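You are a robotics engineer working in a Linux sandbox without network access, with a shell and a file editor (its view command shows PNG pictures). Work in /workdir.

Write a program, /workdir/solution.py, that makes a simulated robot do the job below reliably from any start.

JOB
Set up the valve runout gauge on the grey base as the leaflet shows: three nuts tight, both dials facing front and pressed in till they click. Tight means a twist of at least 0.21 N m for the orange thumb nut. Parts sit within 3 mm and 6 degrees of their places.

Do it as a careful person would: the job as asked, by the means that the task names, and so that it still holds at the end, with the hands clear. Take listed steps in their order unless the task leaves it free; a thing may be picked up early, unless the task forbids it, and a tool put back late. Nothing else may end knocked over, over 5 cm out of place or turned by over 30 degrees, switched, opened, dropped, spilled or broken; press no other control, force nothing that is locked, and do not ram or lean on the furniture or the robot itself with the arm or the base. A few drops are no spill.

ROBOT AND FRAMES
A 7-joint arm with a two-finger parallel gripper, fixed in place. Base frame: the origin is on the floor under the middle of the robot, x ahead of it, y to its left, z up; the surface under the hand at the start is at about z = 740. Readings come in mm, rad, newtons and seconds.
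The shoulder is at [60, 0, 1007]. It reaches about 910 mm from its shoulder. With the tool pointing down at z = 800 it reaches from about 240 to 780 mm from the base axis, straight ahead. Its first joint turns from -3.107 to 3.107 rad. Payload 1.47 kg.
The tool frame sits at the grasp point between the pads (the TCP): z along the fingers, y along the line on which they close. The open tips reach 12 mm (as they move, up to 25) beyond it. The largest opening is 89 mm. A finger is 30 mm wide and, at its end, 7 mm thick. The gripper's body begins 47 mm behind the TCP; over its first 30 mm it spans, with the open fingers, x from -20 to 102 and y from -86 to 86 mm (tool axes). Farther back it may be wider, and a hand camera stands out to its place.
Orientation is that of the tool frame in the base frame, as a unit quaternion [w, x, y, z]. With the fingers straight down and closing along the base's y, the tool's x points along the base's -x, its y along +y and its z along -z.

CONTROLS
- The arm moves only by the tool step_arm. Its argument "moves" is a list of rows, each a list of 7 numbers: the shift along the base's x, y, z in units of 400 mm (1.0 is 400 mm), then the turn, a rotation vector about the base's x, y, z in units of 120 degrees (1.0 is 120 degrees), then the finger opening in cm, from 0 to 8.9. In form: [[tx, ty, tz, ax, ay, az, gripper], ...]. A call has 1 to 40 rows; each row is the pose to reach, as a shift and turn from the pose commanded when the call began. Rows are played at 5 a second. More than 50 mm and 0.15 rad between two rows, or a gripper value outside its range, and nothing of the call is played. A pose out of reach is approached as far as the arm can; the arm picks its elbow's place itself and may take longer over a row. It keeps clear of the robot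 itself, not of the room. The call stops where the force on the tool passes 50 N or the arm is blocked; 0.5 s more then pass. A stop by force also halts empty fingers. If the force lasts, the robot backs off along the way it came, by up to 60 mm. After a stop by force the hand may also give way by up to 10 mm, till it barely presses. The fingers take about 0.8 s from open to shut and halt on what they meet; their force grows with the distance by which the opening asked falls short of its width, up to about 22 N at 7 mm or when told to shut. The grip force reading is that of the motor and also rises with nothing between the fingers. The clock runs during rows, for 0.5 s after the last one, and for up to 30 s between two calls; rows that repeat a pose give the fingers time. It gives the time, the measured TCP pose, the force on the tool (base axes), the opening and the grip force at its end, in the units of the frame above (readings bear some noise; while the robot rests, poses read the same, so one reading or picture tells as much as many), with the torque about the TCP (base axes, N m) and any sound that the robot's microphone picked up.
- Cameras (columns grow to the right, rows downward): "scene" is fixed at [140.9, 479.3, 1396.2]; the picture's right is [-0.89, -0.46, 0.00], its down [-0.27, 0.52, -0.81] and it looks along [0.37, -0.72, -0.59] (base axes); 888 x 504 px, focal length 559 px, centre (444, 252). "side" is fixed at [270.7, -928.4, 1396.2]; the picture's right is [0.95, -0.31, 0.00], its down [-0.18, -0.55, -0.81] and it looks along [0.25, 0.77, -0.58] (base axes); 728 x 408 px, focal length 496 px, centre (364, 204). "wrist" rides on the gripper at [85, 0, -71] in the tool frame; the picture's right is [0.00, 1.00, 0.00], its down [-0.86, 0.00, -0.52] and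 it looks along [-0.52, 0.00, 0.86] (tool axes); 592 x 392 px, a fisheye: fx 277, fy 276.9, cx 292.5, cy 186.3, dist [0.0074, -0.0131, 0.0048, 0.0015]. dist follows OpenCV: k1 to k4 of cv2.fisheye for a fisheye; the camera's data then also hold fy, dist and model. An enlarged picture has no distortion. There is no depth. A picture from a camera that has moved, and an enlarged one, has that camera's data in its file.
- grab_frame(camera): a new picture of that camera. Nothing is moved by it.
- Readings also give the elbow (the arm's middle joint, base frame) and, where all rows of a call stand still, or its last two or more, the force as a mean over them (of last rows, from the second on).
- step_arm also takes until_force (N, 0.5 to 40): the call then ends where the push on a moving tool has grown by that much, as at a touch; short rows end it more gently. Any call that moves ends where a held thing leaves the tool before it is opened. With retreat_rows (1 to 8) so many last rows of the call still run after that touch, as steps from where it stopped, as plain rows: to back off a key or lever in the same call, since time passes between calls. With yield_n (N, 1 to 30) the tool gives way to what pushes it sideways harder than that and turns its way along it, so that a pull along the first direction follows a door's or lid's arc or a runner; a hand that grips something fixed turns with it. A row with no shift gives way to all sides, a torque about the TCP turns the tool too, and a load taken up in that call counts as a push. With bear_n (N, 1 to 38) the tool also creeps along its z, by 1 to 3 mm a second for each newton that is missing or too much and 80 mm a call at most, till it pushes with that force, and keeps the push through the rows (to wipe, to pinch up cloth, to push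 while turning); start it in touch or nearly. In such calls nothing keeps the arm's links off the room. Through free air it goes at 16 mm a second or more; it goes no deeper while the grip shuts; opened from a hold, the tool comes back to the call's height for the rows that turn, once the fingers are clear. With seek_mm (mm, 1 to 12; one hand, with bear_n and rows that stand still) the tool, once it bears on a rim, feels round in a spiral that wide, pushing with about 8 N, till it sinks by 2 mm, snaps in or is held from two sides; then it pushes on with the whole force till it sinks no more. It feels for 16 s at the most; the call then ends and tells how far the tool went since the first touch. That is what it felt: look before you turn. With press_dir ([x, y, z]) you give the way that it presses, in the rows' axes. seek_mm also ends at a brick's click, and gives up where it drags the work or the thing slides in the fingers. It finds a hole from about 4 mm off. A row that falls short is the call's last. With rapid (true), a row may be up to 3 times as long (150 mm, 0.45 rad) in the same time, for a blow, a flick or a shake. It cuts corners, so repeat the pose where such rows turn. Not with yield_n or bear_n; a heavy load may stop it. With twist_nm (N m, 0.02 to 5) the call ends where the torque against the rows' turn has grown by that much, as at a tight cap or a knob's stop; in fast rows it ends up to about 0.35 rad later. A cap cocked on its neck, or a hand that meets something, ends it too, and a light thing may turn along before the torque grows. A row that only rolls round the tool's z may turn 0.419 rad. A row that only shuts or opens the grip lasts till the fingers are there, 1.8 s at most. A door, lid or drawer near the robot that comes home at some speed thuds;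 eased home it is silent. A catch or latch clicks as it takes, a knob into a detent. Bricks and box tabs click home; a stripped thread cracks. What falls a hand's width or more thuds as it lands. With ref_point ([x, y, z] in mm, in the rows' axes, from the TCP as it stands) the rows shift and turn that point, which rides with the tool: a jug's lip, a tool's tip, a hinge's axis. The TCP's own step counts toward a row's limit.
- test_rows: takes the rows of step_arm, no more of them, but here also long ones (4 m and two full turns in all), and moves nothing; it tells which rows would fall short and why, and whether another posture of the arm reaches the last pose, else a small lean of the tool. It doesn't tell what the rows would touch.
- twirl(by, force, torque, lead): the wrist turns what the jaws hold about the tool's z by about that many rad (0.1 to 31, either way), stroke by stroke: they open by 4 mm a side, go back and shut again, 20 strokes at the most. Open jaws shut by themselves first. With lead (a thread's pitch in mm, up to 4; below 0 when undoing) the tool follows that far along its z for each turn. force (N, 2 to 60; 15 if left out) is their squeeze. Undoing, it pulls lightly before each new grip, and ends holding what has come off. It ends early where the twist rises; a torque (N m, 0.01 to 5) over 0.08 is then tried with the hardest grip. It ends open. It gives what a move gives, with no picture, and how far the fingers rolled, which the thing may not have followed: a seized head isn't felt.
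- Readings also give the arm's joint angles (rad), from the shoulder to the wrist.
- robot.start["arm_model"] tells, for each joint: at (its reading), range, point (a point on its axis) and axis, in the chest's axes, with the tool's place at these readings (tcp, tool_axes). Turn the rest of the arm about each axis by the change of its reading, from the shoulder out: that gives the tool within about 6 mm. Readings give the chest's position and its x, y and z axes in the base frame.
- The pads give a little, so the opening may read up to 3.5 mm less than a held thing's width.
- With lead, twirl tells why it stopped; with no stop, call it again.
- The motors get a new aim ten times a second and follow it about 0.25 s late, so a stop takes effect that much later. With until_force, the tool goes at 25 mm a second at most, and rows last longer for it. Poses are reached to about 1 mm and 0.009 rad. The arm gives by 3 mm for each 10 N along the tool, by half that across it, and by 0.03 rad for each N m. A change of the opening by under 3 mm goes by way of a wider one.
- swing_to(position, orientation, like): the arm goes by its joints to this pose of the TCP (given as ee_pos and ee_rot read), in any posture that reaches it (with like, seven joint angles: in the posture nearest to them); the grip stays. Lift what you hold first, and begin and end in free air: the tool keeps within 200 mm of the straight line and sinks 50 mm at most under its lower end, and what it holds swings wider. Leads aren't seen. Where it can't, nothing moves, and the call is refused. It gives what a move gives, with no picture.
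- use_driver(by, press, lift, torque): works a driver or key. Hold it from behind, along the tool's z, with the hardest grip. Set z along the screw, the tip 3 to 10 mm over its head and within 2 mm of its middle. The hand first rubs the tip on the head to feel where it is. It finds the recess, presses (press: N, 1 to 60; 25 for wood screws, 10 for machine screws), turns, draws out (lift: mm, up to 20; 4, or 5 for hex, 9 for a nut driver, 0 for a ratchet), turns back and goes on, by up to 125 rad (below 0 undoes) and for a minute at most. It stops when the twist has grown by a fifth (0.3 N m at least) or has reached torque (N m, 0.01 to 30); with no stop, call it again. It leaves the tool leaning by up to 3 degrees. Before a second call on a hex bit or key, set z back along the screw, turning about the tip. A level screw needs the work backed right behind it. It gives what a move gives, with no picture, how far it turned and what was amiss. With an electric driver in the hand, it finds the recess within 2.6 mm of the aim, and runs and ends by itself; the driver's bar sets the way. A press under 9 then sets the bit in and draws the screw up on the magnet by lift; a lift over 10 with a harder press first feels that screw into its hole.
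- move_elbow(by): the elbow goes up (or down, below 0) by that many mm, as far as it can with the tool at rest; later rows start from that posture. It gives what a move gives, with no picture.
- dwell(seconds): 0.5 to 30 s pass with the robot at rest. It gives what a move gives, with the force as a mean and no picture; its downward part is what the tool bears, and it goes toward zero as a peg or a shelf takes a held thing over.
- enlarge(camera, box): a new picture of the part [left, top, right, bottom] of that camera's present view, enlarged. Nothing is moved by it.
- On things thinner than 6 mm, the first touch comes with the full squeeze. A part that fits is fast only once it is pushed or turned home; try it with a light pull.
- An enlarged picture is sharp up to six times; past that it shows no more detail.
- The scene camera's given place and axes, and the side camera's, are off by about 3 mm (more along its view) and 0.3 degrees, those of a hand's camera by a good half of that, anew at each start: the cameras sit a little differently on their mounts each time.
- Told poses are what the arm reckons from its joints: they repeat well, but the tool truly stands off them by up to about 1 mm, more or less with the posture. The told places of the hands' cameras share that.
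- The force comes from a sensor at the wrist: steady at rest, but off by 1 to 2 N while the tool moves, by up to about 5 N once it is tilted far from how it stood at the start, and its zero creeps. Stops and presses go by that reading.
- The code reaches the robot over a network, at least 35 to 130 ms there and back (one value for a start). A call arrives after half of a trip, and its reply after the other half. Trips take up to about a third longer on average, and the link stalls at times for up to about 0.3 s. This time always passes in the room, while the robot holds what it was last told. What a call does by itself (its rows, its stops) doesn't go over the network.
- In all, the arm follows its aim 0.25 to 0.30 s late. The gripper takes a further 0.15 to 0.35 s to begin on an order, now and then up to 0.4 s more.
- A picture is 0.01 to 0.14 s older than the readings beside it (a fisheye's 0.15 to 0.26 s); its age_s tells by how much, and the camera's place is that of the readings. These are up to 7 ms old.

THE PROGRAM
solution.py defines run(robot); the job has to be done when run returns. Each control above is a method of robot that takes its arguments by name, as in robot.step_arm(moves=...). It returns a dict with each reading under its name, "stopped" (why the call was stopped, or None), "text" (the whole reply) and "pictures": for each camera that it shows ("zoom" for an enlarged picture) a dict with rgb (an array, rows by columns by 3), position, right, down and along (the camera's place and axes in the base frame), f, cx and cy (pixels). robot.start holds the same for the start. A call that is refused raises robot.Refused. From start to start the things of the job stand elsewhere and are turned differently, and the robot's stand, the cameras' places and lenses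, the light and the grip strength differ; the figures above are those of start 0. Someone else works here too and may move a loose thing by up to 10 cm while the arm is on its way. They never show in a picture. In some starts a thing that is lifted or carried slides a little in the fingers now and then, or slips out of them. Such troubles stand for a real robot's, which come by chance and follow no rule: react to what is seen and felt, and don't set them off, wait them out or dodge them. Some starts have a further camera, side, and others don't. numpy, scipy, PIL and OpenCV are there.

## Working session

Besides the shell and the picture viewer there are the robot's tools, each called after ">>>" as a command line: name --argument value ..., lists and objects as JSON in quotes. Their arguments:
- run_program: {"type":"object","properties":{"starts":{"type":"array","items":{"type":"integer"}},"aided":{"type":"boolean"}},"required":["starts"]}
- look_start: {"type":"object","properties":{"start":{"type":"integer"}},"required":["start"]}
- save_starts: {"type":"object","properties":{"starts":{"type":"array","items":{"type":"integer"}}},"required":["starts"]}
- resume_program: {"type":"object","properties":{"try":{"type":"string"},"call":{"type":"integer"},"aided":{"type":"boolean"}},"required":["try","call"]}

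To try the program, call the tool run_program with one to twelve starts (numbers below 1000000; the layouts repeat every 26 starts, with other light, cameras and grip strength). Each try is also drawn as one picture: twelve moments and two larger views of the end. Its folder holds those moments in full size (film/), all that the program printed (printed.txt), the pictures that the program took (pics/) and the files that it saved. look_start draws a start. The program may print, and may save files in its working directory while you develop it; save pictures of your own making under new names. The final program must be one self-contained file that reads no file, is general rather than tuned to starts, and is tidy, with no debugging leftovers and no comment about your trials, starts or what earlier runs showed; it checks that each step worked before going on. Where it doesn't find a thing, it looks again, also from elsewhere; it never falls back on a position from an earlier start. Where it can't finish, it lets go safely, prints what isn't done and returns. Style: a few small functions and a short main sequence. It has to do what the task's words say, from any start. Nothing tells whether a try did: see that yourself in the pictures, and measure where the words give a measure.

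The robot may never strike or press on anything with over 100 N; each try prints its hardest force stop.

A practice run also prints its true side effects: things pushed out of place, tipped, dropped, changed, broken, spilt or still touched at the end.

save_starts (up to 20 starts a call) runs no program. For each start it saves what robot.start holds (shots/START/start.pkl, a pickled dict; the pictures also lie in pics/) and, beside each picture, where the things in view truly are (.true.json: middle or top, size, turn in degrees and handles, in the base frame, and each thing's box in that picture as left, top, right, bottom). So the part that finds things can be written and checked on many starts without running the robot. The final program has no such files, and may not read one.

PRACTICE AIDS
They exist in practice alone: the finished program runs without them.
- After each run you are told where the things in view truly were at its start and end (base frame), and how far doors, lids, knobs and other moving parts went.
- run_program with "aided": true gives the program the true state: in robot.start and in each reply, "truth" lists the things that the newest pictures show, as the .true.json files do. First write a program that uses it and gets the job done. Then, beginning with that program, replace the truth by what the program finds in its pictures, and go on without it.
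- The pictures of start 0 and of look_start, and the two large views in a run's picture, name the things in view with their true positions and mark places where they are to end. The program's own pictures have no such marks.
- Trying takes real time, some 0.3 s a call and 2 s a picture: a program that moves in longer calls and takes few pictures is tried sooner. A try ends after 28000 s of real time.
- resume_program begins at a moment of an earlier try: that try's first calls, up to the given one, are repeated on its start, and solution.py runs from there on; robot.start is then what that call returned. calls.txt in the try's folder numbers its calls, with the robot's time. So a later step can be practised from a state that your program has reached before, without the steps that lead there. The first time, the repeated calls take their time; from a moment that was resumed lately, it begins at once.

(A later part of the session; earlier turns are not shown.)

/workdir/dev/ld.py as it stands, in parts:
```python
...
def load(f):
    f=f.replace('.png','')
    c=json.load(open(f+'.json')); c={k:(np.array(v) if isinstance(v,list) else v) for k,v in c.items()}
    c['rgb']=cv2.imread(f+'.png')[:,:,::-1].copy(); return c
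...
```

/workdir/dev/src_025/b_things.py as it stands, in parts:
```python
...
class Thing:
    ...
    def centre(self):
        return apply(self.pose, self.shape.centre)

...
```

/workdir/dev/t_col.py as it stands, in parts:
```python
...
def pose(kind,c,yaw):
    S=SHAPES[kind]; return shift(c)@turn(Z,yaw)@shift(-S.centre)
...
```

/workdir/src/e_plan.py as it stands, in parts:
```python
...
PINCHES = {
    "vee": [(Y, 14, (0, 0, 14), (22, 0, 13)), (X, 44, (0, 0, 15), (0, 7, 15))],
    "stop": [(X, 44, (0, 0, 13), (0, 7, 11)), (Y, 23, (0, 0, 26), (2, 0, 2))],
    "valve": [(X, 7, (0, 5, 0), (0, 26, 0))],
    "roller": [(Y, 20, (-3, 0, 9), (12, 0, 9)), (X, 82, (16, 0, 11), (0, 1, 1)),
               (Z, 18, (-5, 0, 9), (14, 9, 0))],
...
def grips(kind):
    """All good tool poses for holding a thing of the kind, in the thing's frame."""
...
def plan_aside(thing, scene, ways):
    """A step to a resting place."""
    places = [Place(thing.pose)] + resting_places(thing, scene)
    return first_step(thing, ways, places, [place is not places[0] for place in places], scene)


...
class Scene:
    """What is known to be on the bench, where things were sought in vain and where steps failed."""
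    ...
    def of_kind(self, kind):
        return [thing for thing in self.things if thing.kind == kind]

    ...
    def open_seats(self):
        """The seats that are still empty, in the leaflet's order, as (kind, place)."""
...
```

```bash
cd /workdir && cat src/d_arm.py src/f_hand.py src/b_things.py
```

```text
# ---------------------------------------------------------------- the arm's reach and bulk

SHOULDER = np.array([60.0, 0.0, 1007.0])
REACH = 641.0
DOWN = turn(X, 180)
CAMERA = shift(85, 0, -71) @ turn(Y, -31.1) @ turn(Z, 90)


def fingertip(gap):
    """How far the fingers reach beyond the TCP."""
    return math.sqrt(55 ** 2 - (gap / 2 - 9) ** 2) - 30


def hand_boxes(width, gap):
    """Low and high corners of the boxes that hold the hand's half at +y, from width to gap."""
    h, tip = gap / 2, fingertip(width)
    return np.array([
        ((-16, h, tip - 39), (16, h + 7, tip)), ((-7.5, h, tip - 45), (7.5, h + 14, tip - 8)),
        ((-14, h - 2, tip - 60), (14, h + 24, tip - 41)),
        ((-14, h - 12, tip - 85), (14, h + 34, tip - 49)),
        ((-7, 30, -95), (7, min(h + 51, 87), tip - 58 - gap / 8)),
        ((-20, -52, -80), (31, 52, -45)), ((-38, -52, -150), (38, 52, -76)),
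        ((-53, -53, -280), (53, 53, -140)), ((-56, -18, -120), (0, 18, -77)),
        ((74, -22, -96), (110, 22, -62)), ((30, -15, -126), (90, 15, -85))])


@functools.lru_cache(None)
def fingers(gap):
    return Shape([box(*corners.T) * (1, side, 1) for corners in hand_boxes(gap, gap)[:6]
                  for side in (-1, 1)], spacing=50)


def wrists(tools):
    """For tool poses: the wrist's centre, its distance from the shoulder, its bend and its roll."""
    x, y, z, tcp = np.moveaxis(tools[..., :3, :], -1, 0)
    flange = tcp - 247 * z - SHOULDER
    unit = lambda v: v / (norm(v, axis=-1, keepdims=True) + 1e-9)
    across = lambda v: unit(v - (v * z).sum(-1, keepdims=True) * z)
    outward = unit(flange * (1, 1, 0))
    offset = across(outward + 0.5 * Z * (z * outward).sum(-1, keepdims=True).clip(0))
    wrist = flange - 76 * offset
    far = norm(wrist, axis=-1)
    pitch = (np.arcsin(wrist[..., 2] / far) - 0.22
             - np.arccos(np.clip((far ** 2 + 34700) / (702 * far), -1, 1)))[..., None]
    forearm = np.cos(pitch) * unit(wrist * (1, 1, 0)) + np.sin(pitch) * Z
    return (wrist + SHOULDER, far, np.arccos(np.clip((forearm * z).sum(-1), -1, 1)),
            np.arctan2(-(offset * y).sum(-1), (offset * x).sum(-1)))


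def strain(tools):
    """How hard the arm finds these poses; infinite where it can't reach them."""
    _, far, bend, roll = wrists(tools)
    lean = np.degrees(np.arccos(np.clip(-tools[..., 2, 2], -1, 1)))
    cost = ((lean / 38) ** 2 + np.clip((far - 610) / 30, 0, None) + np.clip(2 - bend / 0.25, 0, None)
            + np.clip((abs(roll) - 2.6) / 0.4, 0, None))
    beyond = (far > REACH) | (far < 230) | (lean > 68) | ((abs(roll) > 2.95) & (far > 600))
    return np.where(beyond, np.inf, cost)


def within_reach(T):
    """T, drawn toward the shoulder as far as the arm needs it."""
    for _ in range(4):
        wrist, far = wrists(T)[:2]
        inward = (SHOULDER - wrist) * (1, 1, 0)
        T = shift(inward / norm(inward) * max(far - REACH - 2, 0)) @ T
    return T


def box_distance(points, boxes):
    outside = np.maximum(np.maximum(boxes[:, 0] - points[:, None], points[:, None] - boxes[:, 1]), 0)
    return math.sqrt(np.einsum("ijk,ijk->ij", outside, outside).min(initial=1e4))


def bench_room(tools, boxes):
    """The height of the hand's lowest corner above the bench."""
    up = tools[..., 2, :3] * 1.0
    up[..., 1] = -abs(up[..., 1])
    lowest = up @ boxes.mean(1).T - abs(up) @ np.ptp(boxes, axis=1).T / 2
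    return np.minimum(lowest.min(-1) + tools[..., 2, 3], wrists(tools)[0][..., 2] - 62) - BENCH


def room(tool, boxes, points, enough=20.0):
    """The least distance between the hand and the points, counted up to enough."""
    local = (points - tool[:3, 3]) @ tool[:3, :3]
    local[:, 1] = abs(local[:, 1])
    near = ((local > boxes.min((0, 1)) - enough) & (local < boxes.max((0, 1)) + enough)).all(1)
    return min(box_distance(local[near], boxes), enough)


def to_polar(T):
    """A pose as bearing, radius and height about the shoulder, lean (two numbers) and roll."""
    x, y = T[:2, 3] - SHOULDER[:2]
    local = turn(Z, -math.degrees(math.atan2(y, x))) @ T
    axis = np.cross(-Z, local[:3, 2])
    lean = axis * math.atan2(norm(axis), -local[2, 2]) / (norm(axis) + 1e-12)
    upright = inv(nudged(DOWN, np.r_[0, 0, 0, lean])) @ local
    return np.r_[math.atan2(y, x), math.hypot(x, y), T[2, 3], lean[:2],
                 math.atan2(upright[1, 0], upright[0, 0])]


def from_polar(polar):
    bearing, radius, height, lean_x, lean_y, roll = polar
    local = nudged(DOWN, np.r_[radius, 0, height, lean_x, lean_y, 0]) @ turn(Z, math.degrees(roll))
    return shift(SHOULDER[:2], 0) @ turn(Z, math.degrees(bearing)) @ local


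def sweep(*corners):
    """Poses, one for each row, along straight lines between polar corners."""
    poses = []
    for a, b in zip(corners, corners[1:]):
        marks = [from_polar(a + (b - a) * k / 12) for k in range(13)]
        steps = np.array([difference(B, A) for A, B in zip(marks, marks[1:])])
        count = 12 * max(norm(steps[:, :3], axis=1).max() / 42, norm(steps[:, 3:], axis=1).max() / 0.14)
        count = math.ceil(count - 1e-3)
        poses += [within_reach(from_polar(a + (b - a) * (k + 1) / count)) for k in range(count)]
    return poses


def line(start, goal, step=40.0):
    delta = difference(goal, start)
    count = max(1, math.ceil(norm(delta[:3]) / step), math.ceil(norm(delta[3:]) / 0.13))
    return [nudged(start, delta * (k + 1) / count) for k in range(count)]


# ---------------------------------------------------------------- moving and looking

class Mishap(Exception):
    """A step went wrong and may be tried again."""


# A held thing, its pose in the tool's frame and its width between the pads.
Load = collections.namedtuple("Load", "thing pose width")


class Hand:
    """The arm, its gripper and its camera."""

    def __init__(self, robot):
        self.robot, self.lens = robot, robot.start["pictures"]["wrist"]
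        self.mount_error, self.balance, self.load, self.sound = np.eye(4), None, None, None
        self.note(robot.start)
        self.opening = self.gap

    def note(self, reply):
        self.reply, self.gap = reply, reply["finger_gap"]
        self.joints, self.force = np.array(reply["joint angles"]), np.array(reply["contact_force"])
        self.tool = shift(reply["ee_pos"])
        self.tool[:3, :3] = Rotation.from_quat(np.roll(reply["ee_rot"], -1)).as_matrix()
        for heard in re.findall("heard:.*", reply["text"]):
            self.sound = [self.sound, *re.findall("snap|pop", heard)][-1]
        if self.load and self.gap < self.load.width * 0.75 - 2:
            self.load = None
            raise Mishap("it slipped out of the fingers")

    def play(self, poses, rest=0, **options):
        """Runs through the poses; tells whether the arm got to the last one."""
        poses = list(poses) or [self.tool]
        poses += poses[-1:] * rest
        scale = np.repeat([400, math.radians(120)], 3)
        for first in range(0, len(poses), 40):
            part = poses[first:first + 40]
            rows = [[*map(float, difference(T, self.tool) / scale), min(float(self.opening) / 10, 8.9)]
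                    for T in part]
            self.note(self.robot.step_arm(moves=rows, **options))
            miss = difference(part[-1], self.tool)
            if self.reply["stopped"] or norm(miss[:3]) > 5 or norm(miss[3:]) > 0.06:
                return False
        return True

    def move(self, goal, step=40.0, **options):
        return self.play(line(self.tool, goal, step), **options)

    def grip(self, opening):
        self.opening, self.load = opening, None
        self.play([], rest=2)

    def untwist(self):
        """Brings the elbow back over the line from shoulder to wrist, high above the bench."""
        start = to_polar(self.tool)
        top = np.r_[start[:2], max(start[2], 1000), start[3:]]
        self.play(sweep(start, top, np.r_[top[0], min(top[1], 520), top[2:]]))
        posture = [float(start[0]), 0.3, 0, 1.6, 0, 1.2, float(wrists(self.tool)[3])]
        if self.tool[2, 3] > 950:
            with contextlib.suppress(self.robot.Refused):
                self.note(self.robot.swing_to(position=self.reply["ee_pos"],
                                              orientation=self.reply["ee_rot"], like=posture))

    def routes(self, goal):
        """Ways to goal as (up, across, down), the lowest and straightest first."""
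        start, end = to_polar(self.tool), to_polar(goal)
        wound = lambda angle, near: angle + math.tau * round((near - angle) / math.tau)
        start[5] = wound(start[5], self.joints[6] + self.joints[4] * max(math.cos(self.joints[5]), 0))
        roll = wrists(goal)[3]
        if abs(wound(roll, start[5])) < math.pi + 0.03:
            roll = wound(roll, start[5])
        end[5] = wound(end[5], roll)
        for rise, radius in sorted(itertools.product(range(0, 300, 25), (900, 600, 480)),
                                   key=lambda way: way[0] - way[1] / 4):
            height = min(max(start[2], end[2]) + rise, max(start[2], end[2], 1150))
            tops = [np.r_[p[0], r, height, p[3:]] for p in (start, end)
                    for r in (p[1], min(p[1], radius))]
            yield sweep(start, tops[0]), sweep(*tops[:2], *tops[:1:-1]), sweep(tops[2], end)

    def bulk(self, opening):
        """Boxes that hold the hand and its load while the fingers go to the opening."""
        gaps = sorted((self.gap, self.gap if self.load else opening))
        boxes = np.vstack([hand_boxes(0, gaps[1]), hand_boxes(0, gaps[0])[:4]])
        if self.load:
            corners = apply(self.load.pose, self.load.thing.shape.vertices)
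            corners = np.vstack([corners, corners * (1, -1, 1)])
            boxes = np.vstack([boxes, [(corners.min(0), corners.max(0))]])
        return boxes

    def travel(self, goal, points, opening=0):
        """Takes the hand to goal over everything, feeling its way down; tells whether it got there."""
        for attempt in range(3):
            if attempt or abs(self.joints[2]) > (1.5 if self.load else 0.8):
                self.untwist()
            boxes = self.bulk(opening)
            up, across, down = next(
                (route for route in self.routes(goal)
                 if all(bench_room(T, boxes) > 15 and room(T, boxes, points) > 15 for T in route[1])),
                ([], [], []))
            if up and up[-1][2, 3] > self.tool[2, 3] + 2 and not self.play(up):
                continue
            self.opening = opening
            high = [T for T in down if bench_room(T, boxes) > 110]
            if (self.play(across + across[-1:] + high)
                    and self.play(down[len(high):], rest=3, until_force=12)
                    and norm(difference(goal, self.tool)[:3]) < 30):
                return True
        return False

    def look(self, target=None, half=150):
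        """A square picture of the hand camera about the target, half pixels to each side of it."""
        middle = np.array([self.lens["cx"], self.lens["cy"]])
        if target is not None:
            sight = apply(inv(self.tool @ CAMERA), target)
            aside = norm(sight[:2]) + 1e-6
            middle += sight[:2] / aside * self.lens["f"] * math.atan2(aside, sight[2])
        middle = np.clip(middle, half, np.array(self.lens["rgb"].shape[1::-1]) - half).astype(int)
        reply = self.robot.enlarge(camera="wrist", box=np.r_[middle - half, middle + half].tolist())
        view = View(reply["pictures"]["zoom"], self.tool, self.gap, self.mount_error, self.balance)
        log("look", view=view)  # DEV
        self.balance = view.balance
        return view


def viewpoint(target, distance, heading, tilt):
    """The tool pose from which the hand camera looks at target; tilt 31 looks straight down."""
    return (shift(target) @ turn(Z, heading) @ DOWN @ turn(Y, tilt)
            @ shift(-apply(CAMERA, (0, 0, distance))))


def best_viewpoint(target, distance, inner):
    """An easy pose for a look at target from above, with the wrist toward the spot inner."""
    tilts, headings = np.mgrid[31:0:-10, 0:360:30].reshape(2, -1)
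    tools = np.array([viewpoint(target, distance, h, t) for h, t in zip(headings, tilts)])
    wrist, far = wrists(tools)[:2]
    cost = np.minimum(strain(tools), far / 50) + (31 - tilts) / 12
    cost += norm(wrist[:, :2] - inner, axis=1) / 150
    return within_reach(tools[cost.argmin()])


# ---------------------------------------------------------------- the things of the job

def pin(x, y, bottom, top, radius, bevel=1.0):
    return rod((x, y, 0), Z, (bottom, radius), (top - bevel, radius), (top, radius - bevel))


def both_halves(outline, ys):
    return [slab([(side * x, z) for x, z in outline], ys) for side in (-1, 1)]


BENCH = 740.0
PLATE = np.vstack([box((-77 + i, 83 - i), (-134 + i, 66 - i), (-d, d - 16), 1.8 - i)
                   for i, d in ((0, 1.75), (0.23, 0.88), (0.88, 0.23), (1.75, 0))])
SHAPES = {
    "base": Shape(
        [PLATE, box((-70, -36), (-32.5, -13.5), (0, 29.7)),
         pin(-63, -23, 29.7, 44, 3), pin(-46, -23, 29.7, 59.5, 4),
         pin(48, 27, 0, 92, 4), pin(69, 27, 0, 83, 3),
         pin(48, -54, 0, 78, 4), pin(69, -54, 0, 69, 3)]
        + [pin(x, y, 0, 12, 3) for x in (-15, 15) for y in (0, -80, -115)]
        + [pin(x, y, 0, 2, 4.5, 0) for x in (-67, 73) for y in (-124, 56)],
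        [((0, y, 0.3), Z, 5) for y in (0, -80, -115)]),
    "leaflet": Shape([apply(turn(Y, 29), box((0, 1.5), (-210, 210), (1, 304)))], spacing=5),
    "holder": Shape([box((-24, 24), (-60, 60), (0, 46), 1.5)],
                    [((0, y, z), Z, r) for y in (-34, 34) for z, r in ((46, 5.6), (45, 4.5))]),
    "rest": Shape([box((-14, 14), (-50, 50), (0, 12))]
                  + [box(xs, ys, (12, 27)) for xs in ((-14, -4), (4, 14))
                     for ys in ((-48, -38), (32, 42))]),
    "vee": Shape(both_halves([(0, 0), (22, 0), (22, 30), (9, 30), (0, 21)], (-7, 7))),
    "stop": Shape([slab([(-22, 0), (22, 0), (22, 24), (10, 38), (-10, 38), (-22, 24)], (-7, 7)),
                   rod((0, 0, 26), Y, (-11.5, 4), (-10.5, 5), (10.5, 5), (11.5, 4))]),
    "valve": Shape([rod((0, 0, 0), Y, (-65, 3.5), (-60, 3.5)), rod((0, 0, 0), Y, (-60, 3.5), (47.5, 3.5)),
                    rod((0, 0, 0), Y, (47.5, 3.5), (55, 6.3)),
                    rod((0, 0, 0), Y, (55, 6.3), (61, 15), (62.6, 18), (63.6, 18), (65, 17))],
                   stress=(4, 0.6, 1.5, 1), glint=3),
    "roller": Shape([box((-25, 12), (-10, 10), (0, 18), 4.3),
                     box((11, 51), (5.6, 9.1), (6.8, 17)), box((11, 51), (-9.1, -5.6), (6.8, 17)),
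                     rod((46, 0, 11), Y, (-4.9, 11), (4.9, 11))],
                    [((x, 0, z), n, r) for x, r in ((0, 4.5), (-17, 3.5))
                     for z, n in ((18, Z), (0, -Z))]),
    "nut": Shape([rod((0, 0, 0), Z, (0, 14), (16, 14))],
                 [((0, 0, 16), Z, 4.2), ((0, 0, 0), -Z, 4.2)]),
    "black": Shape([rod((0, 0, 0), Z, (0, 10), (66, 10))], [((0, 0, 66), Z, 6)]),
    "brass": Shape([rod((0, 0, 0), Z, (0, 10), (52, 10))], [((0, 0, 52), Z, 6)]),
    "arm": Shape([box((-60, 30), (-11, 11), (0, 14), 7)],
                 [((x, 0, z), n, r) for x, r in ((0, 4.5), (21, 3.5)) for z, n in ((14, Z), (0, -Z))]
                 + [((-48, 0, 14), Z, 8), ((-48, 0, 14), Z, 6), ((-48, 0, 0), -Z, 4.5)]),
    "dial": Shape([rod((0, 0, 0), X, (-9, 20.3), (-8.3, 21), (-5, 21)),
                   rod((0, 0, 0), X, (-5, 19.2), (8.2, 19.2)),
                   rod((0, 0, 0), Z, (-25, 7), (-17, 7)), rod((0, 0, 0), Z, (19, 3), (29, 3)),
                   rod((0, 0, 0), Z, (-48.4, 2), (-44.8, 4), (-25, 4)),
                   rod((0, 0, 0), Z, (-61, 1), (-59, 2), (-48.4, 2))],
                  [((-9, 0, 0), -X, 19.3)], stress=(0.4, 0.4, 1.5, 3, 3, 2)),
}

# Ranges of hue, saturation and brightness, in a picture whose bench has BENCH_COLOUR.
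BENCH_COLOUR = (0.62, 0.6, 0.5)
GREY, WOOD = ((-60, 300), (0, 0.13), (0.2, 9)), ((26, 38), (0.27, 0.62), (0.3, 9))
COLOURS = {
    "base": GREY, "leaflet": GREY, "holder": WOOD, "rest": WOOD, "dial": GREY,
    "vee": ((190, 245), (0.15, 1), (0.08, 9)), "arm": ((85, 160), (0.14, 1), (0.1, 9)),
    "stop": ((-15, 16), (0.33, 1), (0.15, 9)), "nut": ((15, 29), (0.42, 1), (0.3, 9)),
    "roller": ((36, 54), (0.42, 1), (0.3, 9)), "brass": ((30, 62), (0.36, 1), (0.2, 9)),
    "black": ((-60, 300), (0, 0.45), (0, 0.48)), "valve": ((-60, 300), (0, 0.3), (0, 0.62))}

# The turns that leave a thing looking the same, and the ways it lies on the bench (usual first).
FLIPS = [np.eye(4), turn(Z, 180)]
SPINS = [turn(Z, angle) for angle in range(0, 360, 30)]
TWINS = {kind: [np.eye(4)] for kind in SHAPES}
TWINS.update(vee=FLIPS, stop=FLIPS, holder=FLIPS, valve=[turn(Y, a) for a in range(0, 360, 30)])
UP, ON_END, SIDES = np.eye(4), turn(Y, 90), [turn(X, 90), turn(X, -90)]
LYING = {kind: [UP] for kind in SHAPES}
LYING.update(
    vee=[UP, SIDES[0], ON_END, turn(X, 180)], stop=[UP, turn(X, 78), ON_END, turn(X, 180)],
    roller=[UP, *SIDES, turn(Y, 176)], arm=[UP, *SIDES, turn(X, 180)],
    valve=[turn(X, 6.5), turn(X, -90)],
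    dial=[ON_END, turn(Y, -90), turn(X, 72), turn(X, -72), turn(Y, 103), turn(Y, -103)])
TUBES = ("nut", "black", "brass")
for name in TUBES:
    TWINS[name], LYING[name] = SPINS, [UP, ON_END]
# A nut looks nearly the same from both ends, but takes the thread only one way up.
OTHER_END = shift(0, 0, 16) @ turn(X, 180)

# Where a thing lies or stands in its wooden keeper.
KEEPERS = {"valve": ("rest", [flip @ shift(0, y, 25) for flip in FLIPS for y in (-5, 0, 5)]),
           "dial": ("holder", [shift(0, y, 71) @ spin for y in (-34, 34) for spin in SPINS])}


def laid(kind, lie, heading=0, spot=(0, 0)):
    """The pose of a thing that lies on the bench with its middle over spot."""
    T = turn(Z, heading) @ lie @ shift(-SHAPES[kind].centre)
    return shift(spot, BENCH - apply(T, SHAPES[kind].vertices)[:, 2].min()) @ T


class Thing:
    def __init__(self, kind, pose):
        self.kind, self.shape, self.pose, self.seated = kind, SHAPES[kind], pose, False

    @property
    def centre(self):
        return apply(self.pose, self.shape.centre)

    @property
    def skin(self):
        return apply(self.pose, self.shape.skin)

    def overlaps(self, other):
        return (norm(other.centre - self.centre) < 12
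                or other.shape.holds(apply(inv(other.pose), self.skin), 1).mean() > 0.15)


# The seats in the leaflet's order: kind, place on the base, and how far the thing slides in.
SEATS = [
    ("stop", (0, -115, 0), 12), ("vee", (0, -80, 0), 12), ("vee", (0, 0, 0), 12),
    ("valve", (0, -38, 26), 10), ("roller", (-46, -23, 29.7), 30), ("nut", (-46, -23, 47.7), 12),
    ("black", (48, 27, 0), 92), ("brass", (48, -54, 0), 78),
    ("arm", (48, -54, 52), 26), ("arm", (48, 27, 66), 26),
    ("nut", (48, -54, 66), 12), ("nut", (48, 27, 80), 12),
    ("dial", (0, -54, 91), 36), ("dial", (0, 27, 105), 36)]
```

```bash
cd /workdir/dev && cat shown.py | head -40 && cat > t_early.py <<'EOF'
# t_early.py run:state ... : can each loose part be taken now, and once the gauge is built?
from shown import *
import time
for a in sys.argv[1:]:
    name,idx=a.split(':'); f=glob.glob(f'/workdir/runs/{name}*')[0]; S=pickle.load(open(f+'/states.pkl','rb')); st=S[sorted(S)[int(idx)]]
    things=[Thing(k,T) for k,T,_ in st['things']]
    for t,s in zip(things,st['things']): t.seated=s[2]
    scene=Scene(things[0]); scene.things,scene.clutter=things,st['clutter']
    print(a, 'base', scene.base.pose[:3,3].round(), 'leaflet', scene.of_kind('leaflet')[0].pose[:3,3].round())
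    for t in things:
        if t.kind in PINCHES and not t.seated and (t.kind=='dial' or t.centre[0]>720):
            t0=time.time(); now=plan_aside(t,scene,grips(t.kind))
            later=Scene(things[0]); later.things=things+[Thing(k,p.pose) for k,p in scene.open_seats() if k!='dial']; later.clutter=scene.clutter
            aft=plan_aside(t,later,grips(t.kind))
            print('  ',t.kind,t.centre.round(),t.pose[:3,0].round(2),t.pose[:3,2].round(2),'now',now and round(now.cost,1),'later',aft and round(aft.cost,1),'%.1fs'%(time.time()-t0))
EOF
python3 t_early.py 026_start14:1 026_start15:1 026_start13:1 026_start22:1
```

```text
# shown.py run_prefix call... : overlays of the logged fits (env S=size, RAW=1, Z=zoom)
from data import *
class Run:
    def __init__(s,name):
        s.f=glob.glob(f'/workdir/runs/{name}*')[0]; s.V=pickle.load(open(s.f+'/views.pkl','rb'))
        s.pics={int(p.split('/')[-1][:-9]):p for p in glob.glob(s.f+'/pics/*zoom.png')}
        ps=[s.pics[k] for k in sorted(s.pics)]; at=lambda p: np.array(json.load(open(p[:-3]+'json'))['position'])
        while norm(at(ps[0])-s.V[min(s.V)]['pose'][:3,3])>8: ps.pop(0)
        s.pics=dict(zip(sorted(s.V),ps))
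    def view(s,c):
        V=s.V[c]; v=mkview(s.pics[c],V['gap'],balance=V['balance'],tool=V['tool']); v.pose=V['pose']; return v
if __name__=='__main__':
    size=int(os.environ.get('S',500)); ims=[]; zoom=float(os.environ.get('Z',1))
    for a in sys.argv[1:]:
        if '_' in a or a.startswith('0'): r=Run(a); continue
        c=int(a); v=r.view(c); items=[(SHAPES[k],T) for _,k,T in r.V[c]['draw']]
        if zoom>1: im=overlay(v,items[:1],crop=(592,592),scale=zoom)
        else: im=overlay(v,items) if items and not os.environ.get('RAW') else v.rgb[:,:,::-1].copy()
        cv2.putText(im,str(c),(5,20),0,0.7,(255,255,255),2); ims.append(cv2.resize(im,(size,size),interpolation=cv2.INTER_AREA))
    grid(ims,min(len(ims),1500//size),'/tmp/a.png')
026_start14:1 base [679. 224. 756.] leaflet [796. 190. 740.]
   dial [766. 139. 766.] [-0.65 -0.01 -0.76] [ 0.36  0.88 -0.32] now None later None 3.7s
plan dial 6.709460692445653 steps 1 tested 2 w 42 52.0 polar [  0.  -0. -72.] [-0. -0. 14.] grip [-21.   0.  -0.]
plan dial 6.709460692445653 steps 1 tested 2 w 42 52.0 polar [  0.  -0. -72.] [-0. -0. 14.] grip [-21.   0.  -0.]
   dial [ 687. -164.  749.] [ 0.  0. -1.] [0.52 0.85 0.  ] now 6.7 later 6.7 0.7s
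026_start15:1 base [677. 125. 756.] leaflet [799. 120. 740.]
plan nut 7.6593092924796755 steps 1 tested 2 w 28 38.0 polar [  0.  -0. 137.] [  0.  -0. 139.] grip [-0.  0. 31.]
plan nut 7.6593092924796755 steps 1 tested 2 w 28 38.0 polar [  0.  -0. 137.] [  0.  -0. 139.] grip [-0.  0. 31.]
   nut [ 743. -152.  748.] [1. 0. 0.] [-0. -0.  1.] now 7.7 later 7.7 0.7s
plan brass 4.926322846289309 steps 1 tested 2 w 20 30.0 polar [  0.   0. 145.] [  0.  -0. 139.] grip [-0.  0. 37.]
plan brass 4.926322846289309 steps 1 tested 2 w 20 30.0 polar [  0.   0. 145.] [  0.  -0. 139.] grip [-0.  0. 37.]
   brass [731. -62. 766.] [ 1.   -0.01 -0.  ] [ 0. -0.  1.] now 4.9 later 4.9 1.0s
plan dial 8.342049936602912 steps 1 tested 26 w 42 52.0 polar [-22.   2.  96.] [  0.  -0. 141.] grip [-24.   0.  -0.]
plan dial 8.342049936602912 steps 1 tested 26 w 42 52.0 polar [-22.   2.  96.] [  0.  -0. 141.] grip [-24.   0.  -0.]
   dial [637. 198. 761.] [ 0.1  -0.37 -0.93] [-0.24  0.89 -0.38] now 8.3 later 8.3 0.9s
   dial [791.  96. 756.] [0.97 0.25 0.  ] [-0.24  0.92  0.31] now None later None 0.7s
026_start13:1 base [728. -26. 756.] leaflet [834. -42. 740.]
plan nut 8.855721118139256 steps 1 tested 2 w 28 38.0 polar [ -3. -15.  12.] [ 14.  -4. -75.] grip [ 4.  0. 33.]
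plan nut 8.855721118139256 steps 1 tested 2 w 28 38.0 polar [ -3. -15.  12.] [ 14.  -4. -75.] grip [ 4.  0. 33.]
   nut [ 780. -226.  748.] [1. 0. 0.] [-0.  0.  1.] now 8.9 later 8.9 0.3s
plan nut 8.440090133704492 steps 1 tested 2 w 28 38.0 polar [  6. -14. -24.] [ 14.  -4. -75.] grip [ 4.  0. 33.]
plan nut 8.440090133704492 steps 1 tested 2 w 28 38.0 polar [  6. -14. -24.] [ 14.  -4. -75.] grip [ 4.  0. 33.]
   nut [ 728. -301.  748.] [ 1. -0.  0.] [-0. -0.  1.] now 8.4 later 8.4 0.2s
plan dial 6.472601237217911 steps 1 tested 4 w 42 52.0 polar [ -0.  -0. -91.] [  0.  -0. -44.] grip [-21.   0.  -0.]
plan dial 6.472601237217911 steps 1 tested 4 w 42 52.0 polar [ -0.  -0. -91.] [  0.  -0. -44.] grip [-21.   0.  -0.]
   dial [ 618. -352.  749.] [ 0. -0. -1.] [ 0.5   0.86 -0.  ] now 6.5 later 6.5 0.7s
plan dial 6.382467495724814 steps 1 tested 2 w 42 52.0 polar [ -0.   0. -15.] [  0.  -0. -44.] grip [-21.   0.  -0.]
plan dial 6.382467495724814 steps 1 tested 2 w 42 52.0 polar [ -0.   0. -15.] [  0.  -0. -44.] grip [-21.   0.  -0.]
   dial [559. -67. 749.] [-0. -0. -1.] [ 0.99  0.13 -0.  ] now 6.4 later 6.4 0.8s
026_start22:1 base [678.  25. 756.] leaflet [787.  -6. 740.]
plan nut 7.151948133933755 steps 1 tested 2 w 28 38.0 polar [ -0.  -0. 137.] [  0.  -0. 148.] grip [-0.  0. 31.]
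plan nut 7.151948133933755 steps 1 tested 2 w 28 38.0 polar [ -0.  -0. 137.] [  0.  -0. 148.] grip [-0.  0. 31.]
   nut [ 726. -148.  748.] [1. 0. 0.] [-0.  0.  1.] now 7.2 later 7.2 0.2s
plan brass 5.9994042886232055 steps 1 tested 2 w 20 30.0 polar [ -2. -15.   8.] [-13.   7. 118.] grip [ 1.  0. 37.]
plan brass 5.9994042886232055 steps 1 tested 2 w 20 30.0 polar [ -2. -15.   8.] [-13.   7. 118.] grip [ 1.  0. 37.]
   brass [ 774. -281.  766.] [1. 0. 0.] [-0.  0.  1.] now 6.0 later 6.0 0.3s
plan dial 6.799537982267207 steps 1 tested 2 w 42 52.0 polar [  2.  -4. -88.] [  0.  -0. 149.] grip [-21.   0.  -0.]
plan dial 6.799537982267207 steps 1 tested 2 w 42 52.0 polar [  2.  -4. -88.] [  0.  -0. 149.] grip [-21.   0.  -0.]
   dial [ 415. -247.  751.] [ 0.07 -0.01 -1.  ] [-0.63 -0.78 -0.04] now 6.8 later 6.8 0.7s
plan dial 6.382469297191358 steps 1 tested 2 w 42 52.0 polar [-0. -0. 30.] [-0. -0. 27.] grip [-21.   0.  -0.]
plan dial 6.382469297191358 steps 1 tested 2 w 42 52.0 polar [-0. -0. 30.] [-0. -0. 27.] grip [-21.   0.  -0.]
   dial [ 606. -257.  748.] [ 0. -0. -1.] [ 0.57 -0.82  0.  ] now 6.4 later 6.4 0.7s
```

View /workdir/runs/026_start15/film.png

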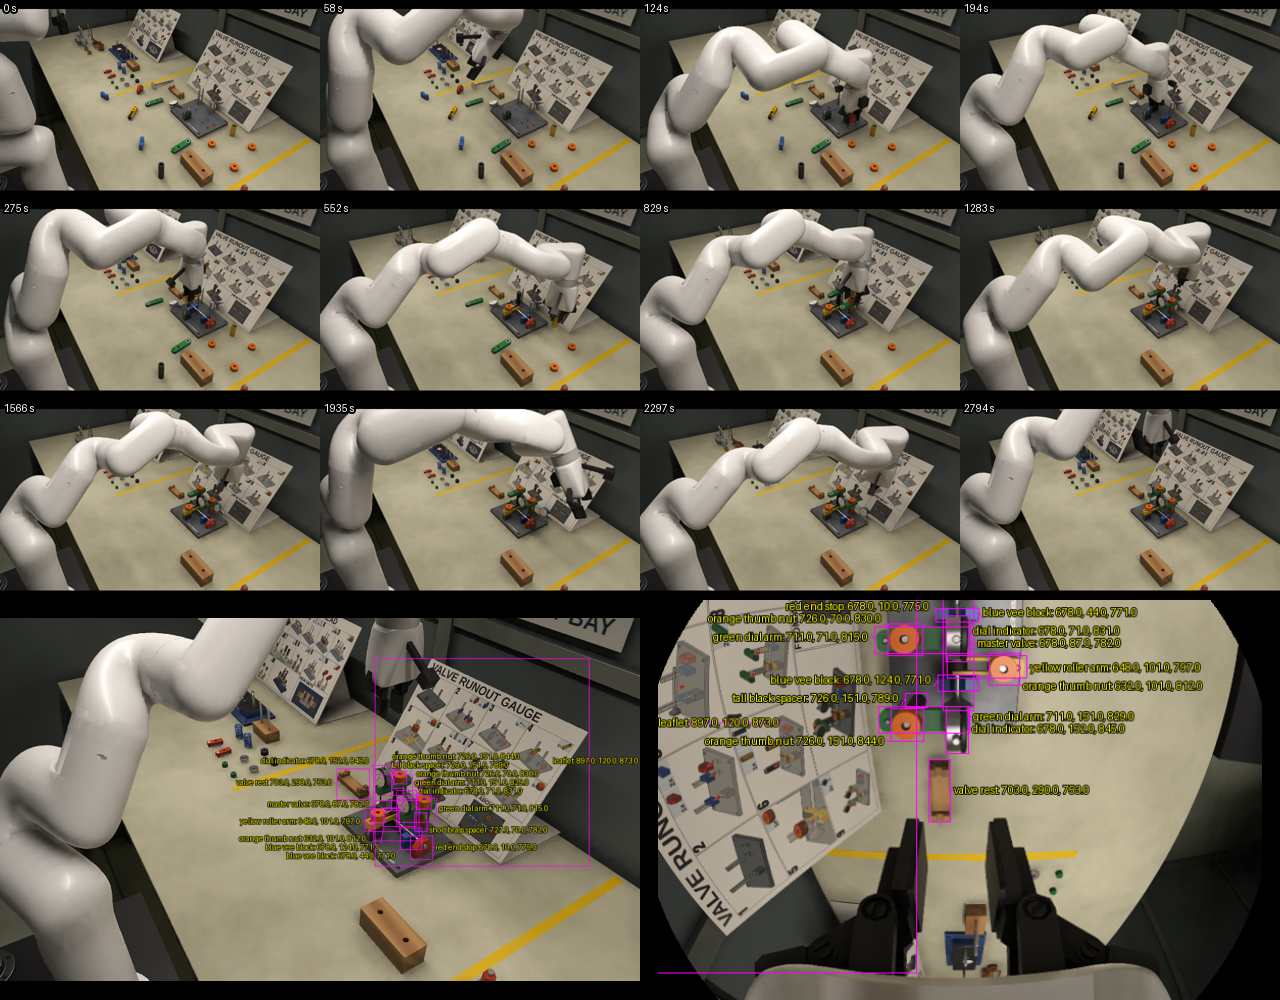

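```bash
cd /workdir/dev && cat crops.py; python3 crops.py 026_start15:1:45:789,97,765:8 026_start14:1:45:766,139,764:8; ls /tmp/a.png
```

```text
# crops.py RUN:first:last:x,y,z[:n] ... : raw crops of the best views of a point
from shown import *
ims=[]; H=int(os.environ.get('H',90)); S=int(os.environ.get('S',370))
for a in sys.argv[1:]:
    name,c0,c1,p,*n=a.split(':'); r=Run(name); P=np.array(p.split(','),float); vs={r.view(c):c for c in sorted(r.V) if int(c0)<=c<=int(c1)}
    for v in best_views(vs,P,int(n[0]) if n else 2):
        px=v.project(P)[0].astype(int)+300; im=np.pad(v.rgb,((300,300),(300,300),(0,0)))[px[1]-H:px[1]+H,px[0]-H:px[0]+H,::-1]
        im=cv2.resize(im,(S,S),interpolation=cv2.INTER_CUBIC); cv2.putText(im,str(vs[v]),(5,20),0,0.7,(255,255,255),2); ims.append(im)
grid(ims,min(len(ims),1500//S),'/tmp/a.png')
/tmp/a.png
```

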